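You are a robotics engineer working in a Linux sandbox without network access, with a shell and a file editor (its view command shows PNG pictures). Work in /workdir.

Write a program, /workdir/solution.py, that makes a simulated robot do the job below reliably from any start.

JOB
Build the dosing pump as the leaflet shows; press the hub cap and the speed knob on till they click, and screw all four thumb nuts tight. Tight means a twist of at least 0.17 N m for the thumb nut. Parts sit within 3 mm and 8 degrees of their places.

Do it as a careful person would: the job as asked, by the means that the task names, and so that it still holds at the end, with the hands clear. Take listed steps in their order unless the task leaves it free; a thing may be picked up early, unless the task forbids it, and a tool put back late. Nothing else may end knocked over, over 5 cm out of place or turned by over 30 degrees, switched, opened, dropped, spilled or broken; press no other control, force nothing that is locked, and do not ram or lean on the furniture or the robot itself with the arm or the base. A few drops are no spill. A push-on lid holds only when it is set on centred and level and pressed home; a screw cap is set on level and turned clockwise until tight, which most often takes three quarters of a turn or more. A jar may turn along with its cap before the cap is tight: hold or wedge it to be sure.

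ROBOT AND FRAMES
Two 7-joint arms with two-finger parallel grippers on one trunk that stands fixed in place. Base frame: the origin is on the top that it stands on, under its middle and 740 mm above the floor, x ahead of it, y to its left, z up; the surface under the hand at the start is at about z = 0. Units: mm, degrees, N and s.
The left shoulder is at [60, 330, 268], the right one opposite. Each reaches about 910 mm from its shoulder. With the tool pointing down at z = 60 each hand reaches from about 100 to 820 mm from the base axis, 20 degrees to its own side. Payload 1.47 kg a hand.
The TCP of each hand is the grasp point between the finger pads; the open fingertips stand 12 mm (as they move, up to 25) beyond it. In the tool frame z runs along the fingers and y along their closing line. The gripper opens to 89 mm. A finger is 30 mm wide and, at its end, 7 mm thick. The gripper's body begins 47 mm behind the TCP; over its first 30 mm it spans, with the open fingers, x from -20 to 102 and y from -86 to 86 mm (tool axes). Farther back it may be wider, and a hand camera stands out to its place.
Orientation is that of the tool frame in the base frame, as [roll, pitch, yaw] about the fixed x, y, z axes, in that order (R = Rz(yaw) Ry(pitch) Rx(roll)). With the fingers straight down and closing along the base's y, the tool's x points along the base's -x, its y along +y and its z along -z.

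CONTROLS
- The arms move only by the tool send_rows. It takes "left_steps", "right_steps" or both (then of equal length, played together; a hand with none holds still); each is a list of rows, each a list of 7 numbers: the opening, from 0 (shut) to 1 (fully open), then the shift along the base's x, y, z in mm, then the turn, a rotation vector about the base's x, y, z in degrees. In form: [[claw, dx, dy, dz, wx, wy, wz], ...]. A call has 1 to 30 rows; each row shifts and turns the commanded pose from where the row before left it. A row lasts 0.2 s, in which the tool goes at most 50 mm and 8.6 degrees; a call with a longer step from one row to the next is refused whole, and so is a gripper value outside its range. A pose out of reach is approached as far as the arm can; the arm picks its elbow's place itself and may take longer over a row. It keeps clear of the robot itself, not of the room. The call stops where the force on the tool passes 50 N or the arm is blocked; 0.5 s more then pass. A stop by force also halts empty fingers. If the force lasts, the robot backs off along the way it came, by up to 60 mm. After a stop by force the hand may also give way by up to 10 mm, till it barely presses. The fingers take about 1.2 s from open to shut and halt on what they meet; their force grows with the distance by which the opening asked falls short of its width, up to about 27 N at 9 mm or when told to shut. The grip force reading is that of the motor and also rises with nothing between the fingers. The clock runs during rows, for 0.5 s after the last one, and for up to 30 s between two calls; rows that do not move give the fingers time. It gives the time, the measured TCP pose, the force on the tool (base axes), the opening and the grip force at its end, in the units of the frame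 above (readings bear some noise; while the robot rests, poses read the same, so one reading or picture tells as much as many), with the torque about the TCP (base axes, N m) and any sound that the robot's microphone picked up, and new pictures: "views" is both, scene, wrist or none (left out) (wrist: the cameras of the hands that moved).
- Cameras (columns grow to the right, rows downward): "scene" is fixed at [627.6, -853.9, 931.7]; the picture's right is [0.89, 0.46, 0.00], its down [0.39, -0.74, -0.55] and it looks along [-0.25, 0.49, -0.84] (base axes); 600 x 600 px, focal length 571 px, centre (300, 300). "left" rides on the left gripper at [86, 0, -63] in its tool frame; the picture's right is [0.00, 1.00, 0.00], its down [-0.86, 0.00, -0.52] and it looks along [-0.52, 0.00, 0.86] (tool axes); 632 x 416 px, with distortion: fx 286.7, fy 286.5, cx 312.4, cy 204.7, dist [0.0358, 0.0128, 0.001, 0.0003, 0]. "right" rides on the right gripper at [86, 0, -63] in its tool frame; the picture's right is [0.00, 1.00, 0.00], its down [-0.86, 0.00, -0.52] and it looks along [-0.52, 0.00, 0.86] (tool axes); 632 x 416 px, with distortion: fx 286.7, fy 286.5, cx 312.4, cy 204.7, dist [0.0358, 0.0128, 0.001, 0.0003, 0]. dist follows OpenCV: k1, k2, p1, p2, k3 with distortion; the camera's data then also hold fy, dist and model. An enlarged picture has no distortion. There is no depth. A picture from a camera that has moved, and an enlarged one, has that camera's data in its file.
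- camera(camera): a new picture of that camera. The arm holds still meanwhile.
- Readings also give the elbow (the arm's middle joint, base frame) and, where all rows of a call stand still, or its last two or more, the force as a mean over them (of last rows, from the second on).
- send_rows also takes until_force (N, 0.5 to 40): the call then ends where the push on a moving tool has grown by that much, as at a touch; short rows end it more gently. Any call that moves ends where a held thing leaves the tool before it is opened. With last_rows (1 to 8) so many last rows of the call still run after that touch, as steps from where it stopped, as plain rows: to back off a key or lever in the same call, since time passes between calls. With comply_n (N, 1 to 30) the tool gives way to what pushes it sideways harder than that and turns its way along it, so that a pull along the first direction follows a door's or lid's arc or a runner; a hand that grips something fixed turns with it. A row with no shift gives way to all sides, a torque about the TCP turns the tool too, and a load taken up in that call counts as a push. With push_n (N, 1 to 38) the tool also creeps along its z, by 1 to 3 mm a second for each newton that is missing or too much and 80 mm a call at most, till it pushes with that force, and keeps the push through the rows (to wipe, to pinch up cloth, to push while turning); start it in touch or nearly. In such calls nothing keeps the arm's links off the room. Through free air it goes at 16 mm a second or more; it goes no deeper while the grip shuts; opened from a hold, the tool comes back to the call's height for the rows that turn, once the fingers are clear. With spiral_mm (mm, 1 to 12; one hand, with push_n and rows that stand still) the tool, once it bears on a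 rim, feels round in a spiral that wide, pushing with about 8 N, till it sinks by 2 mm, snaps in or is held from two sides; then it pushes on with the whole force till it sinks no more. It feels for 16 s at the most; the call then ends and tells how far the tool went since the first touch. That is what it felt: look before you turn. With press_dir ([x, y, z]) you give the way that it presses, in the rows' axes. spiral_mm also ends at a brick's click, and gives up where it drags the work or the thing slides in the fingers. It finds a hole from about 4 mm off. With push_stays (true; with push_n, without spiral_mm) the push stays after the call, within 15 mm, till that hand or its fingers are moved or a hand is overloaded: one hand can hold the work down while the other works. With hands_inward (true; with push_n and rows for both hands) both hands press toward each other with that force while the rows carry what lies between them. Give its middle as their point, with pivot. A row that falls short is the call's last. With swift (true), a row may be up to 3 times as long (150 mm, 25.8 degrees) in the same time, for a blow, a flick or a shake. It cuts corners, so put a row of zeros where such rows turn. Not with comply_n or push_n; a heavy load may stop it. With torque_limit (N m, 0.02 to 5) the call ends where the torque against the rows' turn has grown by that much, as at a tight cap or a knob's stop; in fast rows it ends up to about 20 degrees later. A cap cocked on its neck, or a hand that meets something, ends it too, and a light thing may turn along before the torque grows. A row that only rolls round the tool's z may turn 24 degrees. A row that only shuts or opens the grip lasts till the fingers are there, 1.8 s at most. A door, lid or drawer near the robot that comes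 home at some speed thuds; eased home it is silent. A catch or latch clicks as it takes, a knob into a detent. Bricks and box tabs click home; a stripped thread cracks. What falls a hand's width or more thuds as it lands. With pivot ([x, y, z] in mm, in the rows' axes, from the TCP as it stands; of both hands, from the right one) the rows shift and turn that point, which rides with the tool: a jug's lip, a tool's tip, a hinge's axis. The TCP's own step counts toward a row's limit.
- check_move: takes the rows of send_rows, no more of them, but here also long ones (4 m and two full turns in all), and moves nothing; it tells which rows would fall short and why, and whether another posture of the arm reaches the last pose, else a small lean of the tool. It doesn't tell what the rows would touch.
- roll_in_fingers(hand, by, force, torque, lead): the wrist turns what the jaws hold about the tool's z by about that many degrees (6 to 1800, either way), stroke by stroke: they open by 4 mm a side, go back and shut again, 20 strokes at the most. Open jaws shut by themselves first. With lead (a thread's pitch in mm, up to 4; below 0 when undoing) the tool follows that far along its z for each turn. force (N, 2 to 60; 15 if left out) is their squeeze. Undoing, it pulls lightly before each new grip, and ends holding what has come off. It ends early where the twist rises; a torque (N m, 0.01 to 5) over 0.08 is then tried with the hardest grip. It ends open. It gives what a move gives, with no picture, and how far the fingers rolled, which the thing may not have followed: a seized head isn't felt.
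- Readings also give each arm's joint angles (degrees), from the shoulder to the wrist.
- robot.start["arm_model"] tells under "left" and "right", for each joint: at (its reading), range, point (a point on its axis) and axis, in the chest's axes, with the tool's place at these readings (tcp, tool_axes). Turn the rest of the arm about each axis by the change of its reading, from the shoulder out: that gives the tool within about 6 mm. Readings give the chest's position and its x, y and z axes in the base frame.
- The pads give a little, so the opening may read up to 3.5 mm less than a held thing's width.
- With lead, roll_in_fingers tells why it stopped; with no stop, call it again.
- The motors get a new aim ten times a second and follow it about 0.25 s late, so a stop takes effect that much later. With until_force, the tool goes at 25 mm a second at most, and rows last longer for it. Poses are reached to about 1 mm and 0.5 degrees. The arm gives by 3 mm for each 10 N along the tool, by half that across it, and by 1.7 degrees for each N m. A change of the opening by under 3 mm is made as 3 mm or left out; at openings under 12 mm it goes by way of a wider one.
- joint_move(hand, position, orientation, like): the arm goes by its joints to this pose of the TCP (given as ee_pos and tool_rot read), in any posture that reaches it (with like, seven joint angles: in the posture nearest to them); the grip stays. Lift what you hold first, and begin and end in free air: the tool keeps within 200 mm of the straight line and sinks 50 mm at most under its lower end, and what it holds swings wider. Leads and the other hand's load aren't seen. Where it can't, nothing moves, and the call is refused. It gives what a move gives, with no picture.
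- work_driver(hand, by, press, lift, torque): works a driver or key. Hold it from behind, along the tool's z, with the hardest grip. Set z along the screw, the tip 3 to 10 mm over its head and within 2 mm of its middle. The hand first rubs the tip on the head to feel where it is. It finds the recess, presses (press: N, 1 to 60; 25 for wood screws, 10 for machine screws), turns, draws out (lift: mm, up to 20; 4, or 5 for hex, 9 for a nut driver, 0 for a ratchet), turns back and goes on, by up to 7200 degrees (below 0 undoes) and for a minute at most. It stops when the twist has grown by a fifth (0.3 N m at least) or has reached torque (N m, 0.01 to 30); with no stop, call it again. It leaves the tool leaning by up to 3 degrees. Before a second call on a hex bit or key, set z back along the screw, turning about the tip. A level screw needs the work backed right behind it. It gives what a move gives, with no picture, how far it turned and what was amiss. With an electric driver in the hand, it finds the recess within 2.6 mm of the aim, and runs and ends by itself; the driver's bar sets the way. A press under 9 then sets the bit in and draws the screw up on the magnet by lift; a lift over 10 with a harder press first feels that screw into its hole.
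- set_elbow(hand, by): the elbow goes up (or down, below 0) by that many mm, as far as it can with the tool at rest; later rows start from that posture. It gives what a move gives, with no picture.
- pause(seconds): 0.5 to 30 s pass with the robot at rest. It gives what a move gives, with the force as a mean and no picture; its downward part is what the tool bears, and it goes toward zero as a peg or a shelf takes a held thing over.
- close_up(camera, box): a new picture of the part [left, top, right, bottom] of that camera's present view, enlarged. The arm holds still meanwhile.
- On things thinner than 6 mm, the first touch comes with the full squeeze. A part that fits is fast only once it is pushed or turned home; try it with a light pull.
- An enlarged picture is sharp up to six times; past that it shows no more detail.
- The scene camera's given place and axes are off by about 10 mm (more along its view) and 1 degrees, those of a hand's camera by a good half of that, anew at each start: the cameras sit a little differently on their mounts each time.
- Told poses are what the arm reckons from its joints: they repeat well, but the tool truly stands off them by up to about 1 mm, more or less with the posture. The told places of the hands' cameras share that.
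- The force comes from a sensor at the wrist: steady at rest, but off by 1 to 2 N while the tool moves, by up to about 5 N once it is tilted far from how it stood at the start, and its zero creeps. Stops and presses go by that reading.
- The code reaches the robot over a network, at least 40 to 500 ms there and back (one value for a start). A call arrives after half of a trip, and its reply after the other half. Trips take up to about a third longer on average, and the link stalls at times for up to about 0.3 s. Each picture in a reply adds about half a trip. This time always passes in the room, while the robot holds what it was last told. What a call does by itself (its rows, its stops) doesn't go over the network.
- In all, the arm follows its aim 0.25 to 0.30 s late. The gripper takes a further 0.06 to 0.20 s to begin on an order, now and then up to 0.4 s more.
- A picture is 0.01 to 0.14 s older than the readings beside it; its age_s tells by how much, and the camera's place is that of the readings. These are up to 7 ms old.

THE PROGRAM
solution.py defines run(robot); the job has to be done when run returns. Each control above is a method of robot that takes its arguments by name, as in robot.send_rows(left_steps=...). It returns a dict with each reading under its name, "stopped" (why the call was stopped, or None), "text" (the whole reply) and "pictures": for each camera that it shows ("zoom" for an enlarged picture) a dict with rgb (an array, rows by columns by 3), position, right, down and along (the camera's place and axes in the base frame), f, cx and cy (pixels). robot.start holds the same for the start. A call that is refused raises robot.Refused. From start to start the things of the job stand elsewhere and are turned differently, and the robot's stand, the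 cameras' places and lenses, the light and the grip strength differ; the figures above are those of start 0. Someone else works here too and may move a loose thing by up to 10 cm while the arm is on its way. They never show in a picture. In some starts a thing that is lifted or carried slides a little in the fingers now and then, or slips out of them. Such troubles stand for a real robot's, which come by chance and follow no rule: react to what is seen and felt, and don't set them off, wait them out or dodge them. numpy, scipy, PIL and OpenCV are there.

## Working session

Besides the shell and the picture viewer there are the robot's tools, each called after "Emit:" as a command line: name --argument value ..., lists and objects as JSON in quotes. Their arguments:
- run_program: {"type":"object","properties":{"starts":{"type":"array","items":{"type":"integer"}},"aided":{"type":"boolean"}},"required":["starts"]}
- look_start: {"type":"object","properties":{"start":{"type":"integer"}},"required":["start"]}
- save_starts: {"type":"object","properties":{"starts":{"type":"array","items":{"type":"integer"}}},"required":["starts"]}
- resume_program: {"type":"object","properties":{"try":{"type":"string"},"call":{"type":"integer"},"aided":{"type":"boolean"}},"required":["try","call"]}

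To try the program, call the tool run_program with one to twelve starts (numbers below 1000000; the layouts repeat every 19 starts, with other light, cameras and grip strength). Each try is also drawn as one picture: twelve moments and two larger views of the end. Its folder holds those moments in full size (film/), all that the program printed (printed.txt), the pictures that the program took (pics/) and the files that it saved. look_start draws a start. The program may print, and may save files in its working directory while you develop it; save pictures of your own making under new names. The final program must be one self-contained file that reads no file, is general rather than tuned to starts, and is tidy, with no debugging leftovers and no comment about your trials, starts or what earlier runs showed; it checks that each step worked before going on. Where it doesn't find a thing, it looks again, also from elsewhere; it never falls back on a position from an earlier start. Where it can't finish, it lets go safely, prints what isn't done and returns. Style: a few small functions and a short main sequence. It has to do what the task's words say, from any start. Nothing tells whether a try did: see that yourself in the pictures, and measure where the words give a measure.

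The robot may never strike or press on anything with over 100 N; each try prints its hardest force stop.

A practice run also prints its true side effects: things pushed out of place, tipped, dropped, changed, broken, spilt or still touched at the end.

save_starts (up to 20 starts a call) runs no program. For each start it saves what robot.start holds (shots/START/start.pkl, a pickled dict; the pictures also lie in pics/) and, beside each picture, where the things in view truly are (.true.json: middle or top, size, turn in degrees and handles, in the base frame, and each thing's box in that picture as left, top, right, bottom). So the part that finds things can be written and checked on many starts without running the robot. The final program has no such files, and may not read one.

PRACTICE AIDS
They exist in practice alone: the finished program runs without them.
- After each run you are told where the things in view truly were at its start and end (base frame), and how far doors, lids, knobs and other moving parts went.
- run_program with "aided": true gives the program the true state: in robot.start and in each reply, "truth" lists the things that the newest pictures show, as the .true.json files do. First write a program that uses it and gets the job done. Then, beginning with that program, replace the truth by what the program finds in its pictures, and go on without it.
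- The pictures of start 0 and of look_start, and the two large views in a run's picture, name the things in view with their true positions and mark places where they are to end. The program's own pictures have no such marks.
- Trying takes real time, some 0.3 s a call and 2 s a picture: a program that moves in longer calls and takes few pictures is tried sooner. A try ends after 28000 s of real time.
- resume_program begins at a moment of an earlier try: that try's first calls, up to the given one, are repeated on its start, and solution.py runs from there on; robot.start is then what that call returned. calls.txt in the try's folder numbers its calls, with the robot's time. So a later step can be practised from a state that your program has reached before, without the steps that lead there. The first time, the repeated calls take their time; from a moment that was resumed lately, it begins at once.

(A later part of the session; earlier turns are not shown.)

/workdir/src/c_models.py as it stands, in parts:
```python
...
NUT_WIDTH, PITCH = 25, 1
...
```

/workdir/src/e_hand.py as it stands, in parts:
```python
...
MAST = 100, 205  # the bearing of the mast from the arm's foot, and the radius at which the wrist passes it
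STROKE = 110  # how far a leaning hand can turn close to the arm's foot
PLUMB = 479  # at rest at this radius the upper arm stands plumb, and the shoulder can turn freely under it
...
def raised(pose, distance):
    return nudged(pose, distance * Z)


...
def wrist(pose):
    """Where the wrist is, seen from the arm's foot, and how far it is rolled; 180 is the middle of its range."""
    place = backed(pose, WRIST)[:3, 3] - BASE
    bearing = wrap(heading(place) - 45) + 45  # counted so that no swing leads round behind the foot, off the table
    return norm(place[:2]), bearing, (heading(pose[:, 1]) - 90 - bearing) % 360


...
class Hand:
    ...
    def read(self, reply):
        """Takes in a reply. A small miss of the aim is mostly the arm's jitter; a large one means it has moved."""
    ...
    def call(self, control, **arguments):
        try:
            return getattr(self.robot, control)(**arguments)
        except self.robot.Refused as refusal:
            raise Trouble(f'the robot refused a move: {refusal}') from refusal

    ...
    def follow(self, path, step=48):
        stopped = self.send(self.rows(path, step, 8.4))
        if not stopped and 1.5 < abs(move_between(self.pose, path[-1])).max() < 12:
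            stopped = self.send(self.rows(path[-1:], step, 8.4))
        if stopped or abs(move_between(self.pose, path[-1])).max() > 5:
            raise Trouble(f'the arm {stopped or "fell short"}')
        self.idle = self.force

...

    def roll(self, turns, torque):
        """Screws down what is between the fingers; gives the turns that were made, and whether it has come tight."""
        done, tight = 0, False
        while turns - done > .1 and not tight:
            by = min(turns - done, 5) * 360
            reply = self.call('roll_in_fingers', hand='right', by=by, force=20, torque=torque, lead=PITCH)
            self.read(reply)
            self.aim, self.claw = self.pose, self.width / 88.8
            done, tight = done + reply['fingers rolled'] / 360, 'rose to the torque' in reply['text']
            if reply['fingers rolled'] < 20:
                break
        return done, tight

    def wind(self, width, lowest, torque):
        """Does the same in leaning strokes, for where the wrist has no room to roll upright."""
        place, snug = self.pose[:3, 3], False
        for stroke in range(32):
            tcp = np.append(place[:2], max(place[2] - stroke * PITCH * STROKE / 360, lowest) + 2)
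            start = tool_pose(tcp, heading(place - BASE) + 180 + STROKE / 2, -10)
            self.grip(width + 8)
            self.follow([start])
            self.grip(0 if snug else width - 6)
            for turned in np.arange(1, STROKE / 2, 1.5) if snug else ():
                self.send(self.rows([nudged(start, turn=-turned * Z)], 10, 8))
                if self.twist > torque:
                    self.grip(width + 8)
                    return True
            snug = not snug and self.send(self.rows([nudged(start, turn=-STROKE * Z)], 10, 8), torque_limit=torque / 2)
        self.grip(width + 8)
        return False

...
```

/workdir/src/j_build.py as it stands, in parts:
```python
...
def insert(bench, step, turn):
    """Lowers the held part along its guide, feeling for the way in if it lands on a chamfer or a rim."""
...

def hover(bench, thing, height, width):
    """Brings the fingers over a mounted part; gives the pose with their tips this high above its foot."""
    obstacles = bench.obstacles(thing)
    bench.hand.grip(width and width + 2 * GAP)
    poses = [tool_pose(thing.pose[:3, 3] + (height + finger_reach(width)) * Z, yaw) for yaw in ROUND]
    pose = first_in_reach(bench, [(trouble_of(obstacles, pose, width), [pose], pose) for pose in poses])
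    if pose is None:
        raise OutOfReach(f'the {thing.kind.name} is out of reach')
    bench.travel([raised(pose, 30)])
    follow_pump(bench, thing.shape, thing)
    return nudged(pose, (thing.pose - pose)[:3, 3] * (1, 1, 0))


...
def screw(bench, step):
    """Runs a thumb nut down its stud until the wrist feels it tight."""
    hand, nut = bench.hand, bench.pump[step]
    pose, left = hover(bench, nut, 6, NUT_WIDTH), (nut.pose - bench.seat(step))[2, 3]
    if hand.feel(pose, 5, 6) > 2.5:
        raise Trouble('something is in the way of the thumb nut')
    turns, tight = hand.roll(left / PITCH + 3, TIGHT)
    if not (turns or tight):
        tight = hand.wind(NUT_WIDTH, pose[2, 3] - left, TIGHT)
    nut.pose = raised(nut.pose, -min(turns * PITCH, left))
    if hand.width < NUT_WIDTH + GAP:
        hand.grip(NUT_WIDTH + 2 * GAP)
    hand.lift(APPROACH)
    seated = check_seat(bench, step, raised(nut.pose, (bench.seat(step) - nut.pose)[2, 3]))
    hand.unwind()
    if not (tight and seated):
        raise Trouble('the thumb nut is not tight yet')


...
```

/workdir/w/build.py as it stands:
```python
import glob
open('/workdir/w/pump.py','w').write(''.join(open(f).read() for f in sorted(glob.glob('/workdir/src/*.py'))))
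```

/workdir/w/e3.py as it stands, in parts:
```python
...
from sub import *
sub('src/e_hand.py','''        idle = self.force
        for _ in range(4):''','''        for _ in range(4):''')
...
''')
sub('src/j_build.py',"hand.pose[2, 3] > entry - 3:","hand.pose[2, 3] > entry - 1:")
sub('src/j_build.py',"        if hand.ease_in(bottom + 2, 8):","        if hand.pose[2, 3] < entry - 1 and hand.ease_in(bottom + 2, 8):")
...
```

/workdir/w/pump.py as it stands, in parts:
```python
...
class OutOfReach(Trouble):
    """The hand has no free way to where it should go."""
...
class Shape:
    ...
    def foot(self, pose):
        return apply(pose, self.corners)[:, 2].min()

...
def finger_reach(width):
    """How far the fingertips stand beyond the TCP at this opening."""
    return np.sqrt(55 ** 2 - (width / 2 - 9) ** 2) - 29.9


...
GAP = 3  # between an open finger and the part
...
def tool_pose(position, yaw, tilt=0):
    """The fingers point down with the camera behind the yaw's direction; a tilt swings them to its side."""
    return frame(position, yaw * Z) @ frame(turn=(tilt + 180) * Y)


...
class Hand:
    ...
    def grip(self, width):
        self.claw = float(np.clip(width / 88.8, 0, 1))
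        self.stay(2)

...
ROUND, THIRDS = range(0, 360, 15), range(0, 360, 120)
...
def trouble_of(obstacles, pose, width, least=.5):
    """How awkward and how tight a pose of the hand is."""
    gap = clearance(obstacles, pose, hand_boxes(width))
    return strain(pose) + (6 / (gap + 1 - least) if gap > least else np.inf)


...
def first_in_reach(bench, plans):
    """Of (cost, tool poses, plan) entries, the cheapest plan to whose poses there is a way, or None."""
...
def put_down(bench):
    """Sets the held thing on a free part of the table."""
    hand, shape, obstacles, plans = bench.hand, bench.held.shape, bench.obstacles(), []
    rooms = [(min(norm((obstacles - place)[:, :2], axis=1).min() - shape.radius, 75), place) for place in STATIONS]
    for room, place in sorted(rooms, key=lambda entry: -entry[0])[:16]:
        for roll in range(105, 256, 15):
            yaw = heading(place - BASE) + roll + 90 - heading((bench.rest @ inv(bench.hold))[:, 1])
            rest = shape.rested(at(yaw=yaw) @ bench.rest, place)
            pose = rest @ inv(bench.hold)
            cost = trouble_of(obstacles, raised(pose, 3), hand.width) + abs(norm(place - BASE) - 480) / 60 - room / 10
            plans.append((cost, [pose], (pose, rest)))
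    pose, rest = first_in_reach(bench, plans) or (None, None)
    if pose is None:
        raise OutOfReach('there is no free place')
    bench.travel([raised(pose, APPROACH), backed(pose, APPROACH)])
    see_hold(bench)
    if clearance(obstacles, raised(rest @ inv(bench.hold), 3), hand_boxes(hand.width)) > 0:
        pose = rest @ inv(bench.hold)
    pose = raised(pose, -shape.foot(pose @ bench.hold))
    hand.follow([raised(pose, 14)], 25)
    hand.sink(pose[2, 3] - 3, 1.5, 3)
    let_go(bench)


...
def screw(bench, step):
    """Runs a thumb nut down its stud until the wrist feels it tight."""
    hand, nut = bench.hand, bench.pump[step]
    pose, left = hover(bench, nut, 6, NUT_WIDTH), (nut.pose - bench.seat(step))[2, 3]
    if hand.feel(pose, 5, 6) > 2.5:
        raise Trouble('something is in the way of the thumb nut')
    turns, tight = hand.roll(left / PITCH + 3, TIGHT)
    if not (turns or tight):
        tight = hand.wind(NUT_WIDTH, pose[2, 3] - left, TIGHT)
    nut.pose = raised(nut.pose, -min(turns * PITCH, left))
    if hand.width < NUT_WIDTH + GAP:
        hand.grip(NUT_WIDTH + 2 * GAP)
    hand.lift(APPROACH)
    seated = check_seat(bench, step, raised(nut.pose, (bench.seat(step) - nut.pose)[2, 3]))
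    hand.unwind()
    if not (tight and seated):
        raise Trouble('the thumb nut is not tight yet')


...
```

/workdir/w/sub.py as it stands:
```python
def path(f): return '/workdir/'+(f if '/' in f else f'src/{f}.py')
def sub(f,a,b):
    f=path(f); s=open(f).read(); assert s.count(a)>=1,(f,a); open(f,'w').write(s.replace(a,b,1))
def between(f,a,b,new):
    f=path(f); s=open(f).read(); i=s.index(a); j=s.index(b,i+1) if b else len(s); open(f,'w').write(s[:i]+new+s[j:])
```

```bash
cd /workdir && cp -r src w/src_059 && cat w/sub.py && python3 - <<'EOF'
import sys; sys.path.insert(0,'w')
import re
p='src/e_hand.py'; s=open(p).read()
old=s[s.index("    def roll(self, turns, torque):"):s.index("    def wind(self")]
new='''    def roll(self, turns, torque):
        """Screws down what is between the fingers, stroke by stroke; gives the turns made, and whether it is tight."""
        start, done, tight = self.aim, 0, False
        while done < turns and not tight:
            self.follow([raised(start, -done * PITCH)])
            reply = self.call('roll_in_fingers', hand='right', by=STROKE, force=20, torque=torque, lead=PITCH)
            self.read(reply)
            self.aim, self.claw = self.pose, self.width / 88.8
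            done, tight = done + reply['fingers rolled'] / 360, 'rose to the torque' in reply['text']
            if reply['fingers rolled'] < 20:
                break
        return done, tight

'''
s=s.replace(old,new)
s=s.replace("STROKE = 110  # how far a leaning hand can turn close to the arm's foot","STROKE = 110  # how far the hand turns a nut at a time; close to the arm's foot it has no room for more")
open(p,'w').write(s)
p='src/j_build.py'; s=open(p).read()
s=s.replace('''def hover(bench, thing, height, width):
    """Brings the fingers over a mounted part; gives the pose with their tips this high above its foot."""''','''def hover(bench, thing, height, width, turn=0):
    """Brings the fingers over a mounted part, with room for a turn; gives the pose with their tips at this height."""''')
s=s.replace('''    pose = first_in_reach(bench, [(trouble_of(obstacles, pose, width), [pose], pose) for pose in poses])
''','''    costs = [trouble_of(obstacles, pose, width) + turn * abs(wrist(pose)[2] - 180 - turn / 2) / 1000 for pose in poses]
    pose = first_in_reach(bench, [(cost, [pose], pose) for cost, pose in zip(costs, poses)])
''')
s=s.replace("hover(bench, nut, 6, NUT_WIDTH), (nut","hover(bench, nut, 6, NUT_WIDTH, STROKE), (nut")
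open(p,'w').write(s)
EOF
python3 w/build.py && python3 w/mk.py 058_start267 16 17; W=230 w/lg.sh 058_start270 "STEP 17" "STEP 18" | grep -v "fit#\|feel left" | head -50
```

```text
def path(f): return '/workdir/'+(f if '/' in f else f'src/{f}.py')
def sub(f,a,b):
    f=path(f); s=open(f).read(); assert s.count(a)>=1,(f,a); open(f,'w').write(s.replace(a,b,1))
def between(f,a,b,new):
    f=path(f); s=open(f).read(); i=s.index(a); j=s.index(b,i+1) if b else len(s); open(f,'w').write(s[:i]+new+s[j:])
[ 699  1478s 2211r] CHECKPOINT 16 call 699

[ 739  1592s] === STEP 17 thumb nut
[ 742  1593s] direct thumb nut (502.2,-431.6,0.0 y-0.0 l0.0) ('pick', '(502.2,-431.6,30.0 roll148 tilt-0.0 wr454)', 'turn', 135)
[ 745  1598s]   travel -> (501.7,-431.7,90.1 roll148 tilt0.0 wr454) [ -7.   9.  -6. 131.   1.  40.  31.]
[ 748  1603s]   n=12 {uf: 6} [ 503.  -431.4   29.6] w 30.4 F [-0.2 -0.5 -0.6] 
[ 750  1606s] taken w 23.2 hold [-0.19  0.   29.8 ] nominal [ 0.    0.   29.99]
[ 752  1608s]   n=14 {} [ 437.3 -408.1   96.3] w 0.0 F [-0.3 -1.  -0.7] stopped in row 4 (right hand): the held thing left the tool; the commanded pose is now the measured one
Trying again, since the part has slipped out of the fingers.
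[ 758  1617s]   joint_move n=0  [ 510.6 -424.6  340.1] w 5.9 F [-0.3 -0.6  0.3] J [ -5.  -4.  -7. 103.  -0.  81.   0.] 
[ 760  1620s]   travel -> (436.9,-409.1,122.2 roll180 tilt-0.2 wr386) [ -5.  -7.  -7. 143.  -1.  44.   1.]
[ 761  1620s] examine thumb nut [ 437.1 -408.2    0. ] -> None
[ 763  1630s]   travel -> (375.3,-354.3,225.1 roll128 tilt20.0 wr242) [ -9. -44.  12. 159.  -7.  50.  46.]
[ 767  1635s]   set_elbow n=0 {'hand': 'right', 'by': 200} [ 359.7 -434.3  225.3] w 5.9 F [-0.1  0.4 -0.4] J [ -9. -45. -17. 159.   1.  50. -42.] OOR: row 1
[ 767  1635s]   travel -> (359.7,-434.3,225.3 roll232 tilt19.9 wr244) [ -9. -45. -17. 159.   1.  50. -42.]
[ 770  1640s]   travel -> (478.9,-423.5,122.6 roll180 tilt-0.1 wr430) [-10.   1.  -3. 134.   0.  44.  -0.]
[ 771  1640s] noted thumb nut (477.3,-423.2,0.0 y-0.4 l0.0)
[ 771  1640s] examine thumb nut [ 478. -423.    0.] -> ('thumb nut', array([ 477.35, -423.21,    8.  ]), '(477.3,-423.2,0.0 y-0.4 l0.0)')
[ 774  1646s] direct thumb nut (477.3,-423.2,0.0 y-0.4 l0.0) ('pick', '(477.3,-423.2,30.0 roll177 tilt-0.0 wr428)', 'turn', 135)
[ 777  1649s]   travel -> (476.8,-423.0,89.6 roll177 tilt-0.1 wr428) [-10.   5.  -3. 136.   0.  39.   2.]
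[ 780  1654s]   n=12 {uf: 6} [ 477.1 -423.5   30.2] w 30.7 F [-0.7 -0.4 -0.7] 
[ 782  1657s] taken w 24.8 hold [ 0.08  0.   30.4 ] nominal [ 0.    0.   29.99]
[ 784  1661s]   travel -> (292.2,-367.3,212.9 roll179 tilt-0.2 wr236) [ -8. -50.  -1. 158.  -1.  71.   2.]
[ 787  1661s] hold [ 0.19  0.26 30.33] axis [  0.05  -0.09 -57.3 ] w 24.8
[ 787  1661s] aim (292.3,-367.1,153.4 roll179 tilt0.0 wr235)
[ 789  1665s]   n=8 {uf: 6} [ 292.4 -366.9  163.9] w 24.5 F [-0.1 -0.6 -0.9] 
[ 790  1667s]   n=4 {uf: 6} [ 292.6 -367.   159.5] w 24.5 F [-0.4 -0.7 -0.1] stopped in row 4 TOUCH
[ 797  1673s]   travel -> (292.6,-367.2,190.5 roll189 tilt-0.1 wr236) [ -5. -49.  -3. 162.  -3.  67.  -6.]
[ 800  1676s]   n=7 {uf: 6} [ 293.3 -367.2  160.6] w 30.4 F [-0.3 -0.8 -0.2] 
[ 801  1755s]   roll_in_fingers n=0 {'hand': 'right', 'by': 1800, 'force': 20, 'torque': 0.24, 'lead': 1} [ 292.5 -366.9  156.2] w 55.2 F [-0.3 -0.7 -0.3] J [  0. -47. -10. 166.  -8.  60.  20.] fingers rolled: 743.0 | strokes: 5
[ 802  1821s]   roll_in_fingers n=0 {'hand': 'right', 'by': 1800, 'force': 20, 'torque': 0.24, 'lead': 1} [ 293.2 -366.6  153.7] w 35.3 F [-0.2 -1.  -0.9] J [ -2. -46.  -7. 166.  -6.  60. -29.] fingers rolled: 677.0 | strokes: 5
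[ 803  1872s]   roll_in_fingers n=0 {'hand': 'right', 'by': 1800, 'force': 20, 'torque': 0.24, 'lead': 1} [ 293.2 -366.8  149.8] w 35.3 F [-0.7 -1.  -0.6] J [-44. -54.  35. 166.  31.  66. 124.] fingers rolled: 754.0 | strokes: 6 |
[ 808  1881s]   joint_move n=0  [ 513.1 -410.2  340.1] w 35.3 F [-0.4 -0.9 -1. ] J [ -9.  -4.  -1. 103.  -0.  81.   0.] 
[ 808  1881s] CHECKPOINT 18 call 808
[ 808  1881s] === STEP 18 speed knob
```

Emit:
resume_program --try "058_start267" --call 699

```text
start 267: the program ran to its end; ended at 1763 s after 74 calls; force stops 0; side effects: none; picture: runs/062_start267/film.png
truly, at the start (base frame, mm): pump motor middle [333.0, -313.0, 69.0], turned 81.0 degrees; thrust washer middle [297.0, -108.0, 22.0], turned -48.0 degrees; drive disc middle [200.0, -1.0, 25.0], turned -48.0 degrees; roller pin middle [148.0, -47.0, 22.0], turned -48.0 degrees; roller middle [367.0, -73.0, 9.0], turned 132.0 degrees; roller pin middle [181.0, -85.0, 22.0], turned -48.0 degrees; roller pin middle [215.0, -122.0, 22.0], turned -48.0 degrees; roller middle [444.0, -175.0, 10.0], turned 81.0 degrees; keeper disc middle [250.0, -56.0, 24.0], turned -48.0 degrees; track housing middle [454.0, -440.0, 28.0], turned 133.0 degrees; inlet fitting middle [596.0, -342.0, 15.0], turned 126.0 degrees; outlet fitting middle [633.0, -583.0, 27.0], turned 164.0 degrees; pump cover middle [635.0, -458.0, 30.0], turned -45.0 degrees; hub cap middle [79.0, -163.0, 7.0], turned 176.0 degrees; speed knob middle [103.0, -209.0, 9.0], turned -165.0 degrees; thumb nut middle [753.0, -446.0, 8.0], turned -43.0 degrees
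truly, at the end (base frame, mm): pump motor middle [332.0, -313.0, 69.0], turned 81.0 degrees; roller pin middle [307.0, -339.0, 87.0], turned -177.0 degrees; roller pin middle [335.0, -362.0, 87.0], turned 3.0 degrees; roller middle [308.0, -339.0, 85.0], turned 100.0 degrees; keeper disc middle [328.0, -343.0, 98.0], turned -159.0 degrees; track housing middle [327.0, -343.0, 90.0], turned 81.0 degrees; inlet fitting middle [383.0, -369.0, 102.0], turned 81.0 degrees; outlet fitting middle [389.0, -334.0, 102.0], turned 81.0 degrees; pump cover middle [327.0, -342.0, 128.0], turned -9.0 degrees; hub cap middle [328.0, -343.0, 110.0], turned -93.0 degrees; speed knob middle [103.0, -209.0, 9.0], turned -165.0 degrees; thumb nut middle [295.0, -297.0, 131.0], turned -109.0 degrees; thumb nut middle [281.0, -376.0, 131.0], turned -134.0 degrees; thumb nut middle [375.0, -541.0, 8.0], turned -41.0 degrees; thumb nut middle [360.0, -389.0, 131.0], turned 29.0 degrees; cover parts board middle [614.0, -515.0, 10.0], turned -45.0 degrees
```

```bash
cd /workdir; cat > w/rl.sh <<'EOF'
#!/bin/bash
sed "s/np.float64//g; s/{'hand': 'right', '\(by\|position\)[^}]*}//; s/F \[[^]]*\] T \[[^]]*\]//; s/roll_in_fingers n=0/ROLL/; s/stopped: the//" runs/$1/log.txt | grep -v "fit#\|feel left" | cut -c1-${W:-190}
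EOF
chmod +x w/rl.sh; w/rl.sh 062_start267
```

```text
[ 699     0s    0r] === STEP 16 thumb nut
[ 700  1480s    1r]   send_rows n=2 {} [ 510.8 -424.2  339.8] w 31.2  
[ 702  1480s    2r] direct thumb nut (478.1,-564.9,0.0 y-0.2 l0.0) ('pick', '(474.5,-568.4,30.0 roll255 tilt-0.0 wr478)', 'turn', 105)
[ 705  1485s    4r]   travel -> (473.2,-568.6,89.4 roll255 tilt-0.1 wr479) [-31.  13.   1. 126.  -0.  42. -74.]
[ 708  1490s    7r]   send_rows n=12 {'until_force': 6} [ 475.3 -568.3   29.6] w 31.2  
[ 710  1494s    9r] taken w 23.9 hold [ 4.41  0.   29.8 ] nominal [ 5.    0.   29.99]
[ 712  1498s   13r]   travel -> (276.7,-374.9,212.5 roll197 tilt-0.3 wr223) [-25. -54.  11. 160.   9.  74. -26.]
[ 715  1498s   16r] hold [ 4.75 -0.09 29.8 ] axis [ -0.21  -0.08 -57.3 ] w 23.9
[ 715  1498s   16r] aim (277.3,-375.3,153.1 roll197 tilt-0.2 wr223)
[ 717  1504s   20r]   send_rows n=9 {'until_force': 6} [ 277.4 -375.5  164.4] w 23.9  
[ 718  1506s   23r]   send_rows n=4 {'until_force': 6} [ 277.5 -375.6  159. ] w 23.1  stopped in row 4 TOUCH
[ 725  1513s   29r]   travel -> (281.5,-374.7,190.8 roll236 tilt-0.2 wr227) [-14. -51.   3. 163.   2.  69. -58.]
[ 728  1516s   32r]   send_rows n=7 {'until_force': 6} [ 282.  -374.9  160.5] w 29.1  
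[ 730  1525s   52r]   ROLL  [ 281.9 -375.3  160.3] w 36.4  J [-31. -52.  19. 167.  17.  64.  39.] fingers rolled: 110.0 | strokes: 2
[ 732  1536s   77r]   ROLL  [ 281.7 -375.7  159.8] w 38.0  J [-26. -51.  15. 167.  13.  63.  42.] fingers rolled: 110.0 | strokes: 2
[ 734  1548s   96r]   ROLL  [ 281.6 -375.7  159.9] w 36.4  J [-24. -51.  12. 167.  10.  63.  44.] fingers rolled: 110.0 | strokes: 2
[ 736  1560s  112r]   ROLL  [ 282.3 -376.3  159.4] w 38.0  J [-23. -50.  11. 167.  10.  63.  45.] fingers rolled: 110.0 | strokes: 2
[ 738  1572s  131r]   ROLL  [ 281.5 -375.8  158.9] w 36.4  J [-23. -50.  11. 167.  10.  63.  45.] fingers rolled: 110.0 | strokes: 2
[ 740  1584s  145r]   ROLL  [ 282.8 -376.2  158.8] w 38.0  J [-22. -50.  11. 167.   9.  62.  46.] fingers rolled: 110.0 | strokes: 2
[ 742  1595s  161r]   ROLL  [ 281.4 -374.9  158.3] w 36.9  J [-22. -50.  11. 167.   9.  62.  46.] fingers rolled: 110.0 | strokes: 2
[ 744  1607s  176r]   ROLL  [ 281.4 -374.9  158.1] w 37.7  J [-22. -50.  10. 168.   9.  62.  46.] fingers rolled: 110.0 | strokes: 2
[ 746  1619s  192r]   ROLL  [ 281.6 -375.6  157.9] w 37.7  J [-22. -50.  10. 168.   9.  62.  46.] fingers rolled: 110.0 | strokes: 2
[ 748  1630s  209r]   ROLL  [ 281.7 -375.8  157.7] w 36.4  J [-21. -50.  10. 168.   8.  62.  46.] fingers rolled: 110.0 | strokes: 2
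[ 750  1642s  224r]   ROLL  [ 282.1 -376.2  157.3] w 38.0  J [-21. -50.  10. 168.   8.  62.  46.] fingers rolled: 110.0 | strokes: 2
[ 752  1654s  239r]   ROLL  [ 281.9 -376.2  156.8] w 35.1  J [-21. -50.  10. 168.   8.  62.  46.] fingers rolled: 110.0 | strokes: 2
[ 754  1665s  254r]   ROLL  [ 282.2 -376.1  156.4] w 38.0  J [-21. -50.  10. 168.   8.  62.  46.] fingers rolled: 110.0 | strokes: 2
[ 756  1677s  274r]   ROLL  [ 282.1 -376.   156. ] w 36.4  J [-21. -49.  10. 168.   8.  62.  47.] fingers rolled: 110.0 | strokes: 2
[ 758  1689s  291r]   ROLL  [ 281.8 -376.2  155.6] w 38.0  J [-21. -49.   9. 168.   8.  62.  46.] fingers rolled: 110.0 | strokes: 2
[ 760  1700s  308r]   ROLL  [ 281.8 -375.8  155.1] w 36.9  J [-21. -50.   9. 168.   8.  62.  46.] fingers rolled: 110.0 | strokes: 2
[ 762  1712s  325r]   ROLL  [ 281.7 -375.7  155.2] w 37.7  J [-21. -50.   9. 168.   8.  62.  46.] fingers rolled: 110.0 | strokes: 2
[ 764  1724s  342r]   ROLL  [ 282.1 -376.6  154.8] w 37.2  J [-21. -49.   9. 168.   8.  61.  47.] fingers rolled: 110.0 | strokes: 2
[ 766  1736s  360r]   ROLL  [ 282.  -376.2  154.2] w 37.2  J [-21. -49.   9. 168.   8.  61.  46.] fingers rolled: 110.0 | strokes: 2
[ 768  1755s  392r]   ROLL  [ 281.3 -374.6  154. ] w 37.2  J [-21. -50.  10. 168.   8.  62.  48.] fingers rolled: 63.0 | strokes: 3 |  twist at the wrist rose to the torque asked for
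[ 773  1763s  396r]   joint_move n=0  [ 510.8 -421.   339.9] w 37.2  J [-13.  -4.   2. 103.   0.  81.  -0.] 
[ 773  1763s  396r] CHECKPOINT 17 call 773
[ 773  1763s  396r] END
```

```bash
cd /workdir && python3 - <<'EOF'
import sys; sys.path.insert(0,'w')
from sub import *
between('j_build','def hover(','    if pose is None:\n        raise OutOfReach(f\'the {thing.kind.name} is out of reach','''def hover(bench, thing, height, width, turn=0):
    """Brings the fingers over a mounted part, set for a turn; gives the pose with their tips so high over its foot."""
    obstacles, plans = bench.obstacles(thing), []
    bench.hand.grip(width and width + 2 * GAP)
    for yaw in ROUND:
        pose = tool_pose(thing.pose[:3, 3] + (height + finger_reach(width)) * Z, yaw)
        lopsided = abs(wrist(pose)[2] - turn / 2 - 180) if turn else 0
        plans.append((trouble_of(obstacles, pose, width) + lopsided / 9, [pose], pose))
    pose = first_in_reach(bench, plans)
''')
sub('j_build','    if not (turns or tight):\n','    if turns < .1 and not tight:\n')
EOF
python3 w/build.py; diff w/pump_059.py w/pump.py; awk 'length>120' w/pump.py | head; python3 -m pyflakes w/pump.py 2>/dev/null; python3 w/full.py measure
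```

```text
581c581
< STROKE = 110  # how far a leaning hand can turn close to the arm's foot
---
> STROKE = 110  # how far the hand turns a nut at a time; close to the arm's foot it has no room for more
766,770c766,770
<         """Screws down what is between the fingers; gives the turns that were made, and whether it has come tight."""
<         done, tight = 0, False
<         while turns - done > .1 and not tight:
<             by = min(turns - done, 5) * 360
<             reply = self.call('roll_in_fingers', hand='right', by=by, force=20, torque=torque, lead=PITCH)
---
>         """Screws down what is between the fingers, stroke by stroke; gives the turns made, and whether it is tight."""
>         start, done, tight = self.aim, 0, False
>         while done < turns and not tight:
>             self.follow([raised(start, -done * PITCH)])
>             reply = self.call('roll_in_fingers', hand='right', by=STROKE, force=20, torque=torque, lead=PITCH)
1600,1602c1600,1602
< def hover(bench, thing, height, width):
<     """Brings the fingers over a mounted part; gives the pose with their tips this high above its foot."""
<     obstacles = bench.obstacles(thing)
---
> def hover(bench, thing, height, width, turn=0):
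>     """Brings the fingers over a mounted part, set for a turn; gives the pose with their tips so high over its foot."""
>     obstacles, plans = bench.obstacles(thing), []
1604,1605c1604,1608
<     poses = [tool_pose(thing.pose[:3, 3] + (height + finger_reach(width)) * Z, yaw) for yaw in ROUND]
<     pose = first_in_reach(bench, [(trouble_of(obstacles, pose, width), [pose], pose) for pose in poses])
---
>     for yaw in ROUND:
>         pose = tool_pose(thing.pose[:3, 3] + (height + finger_reach(width)) * Z, yaw)
>         lopsided = abs(wrist(pose)[2] - turn / 2 - 180) if turn else 0
>         plans.append((trouble_of(obstacles, pose, width) + lopsided / 9, [pose], pose))
>     pose = first_in_reach(bench, plans)
1628c1631
<     pose, left = hover(bench, nut, 6, NUT_WIDTH), (nut.pose - bench.seat(step))[2, 3]
---
>     pose, left = hover(bench, nut, 6, NUT_WIDTH, STROKE), (nut.pose - bench.seat(step))[2, 3]
1632c1635
<     if not (turns or tight):
---
>     if turns < .1 and not tight:
```

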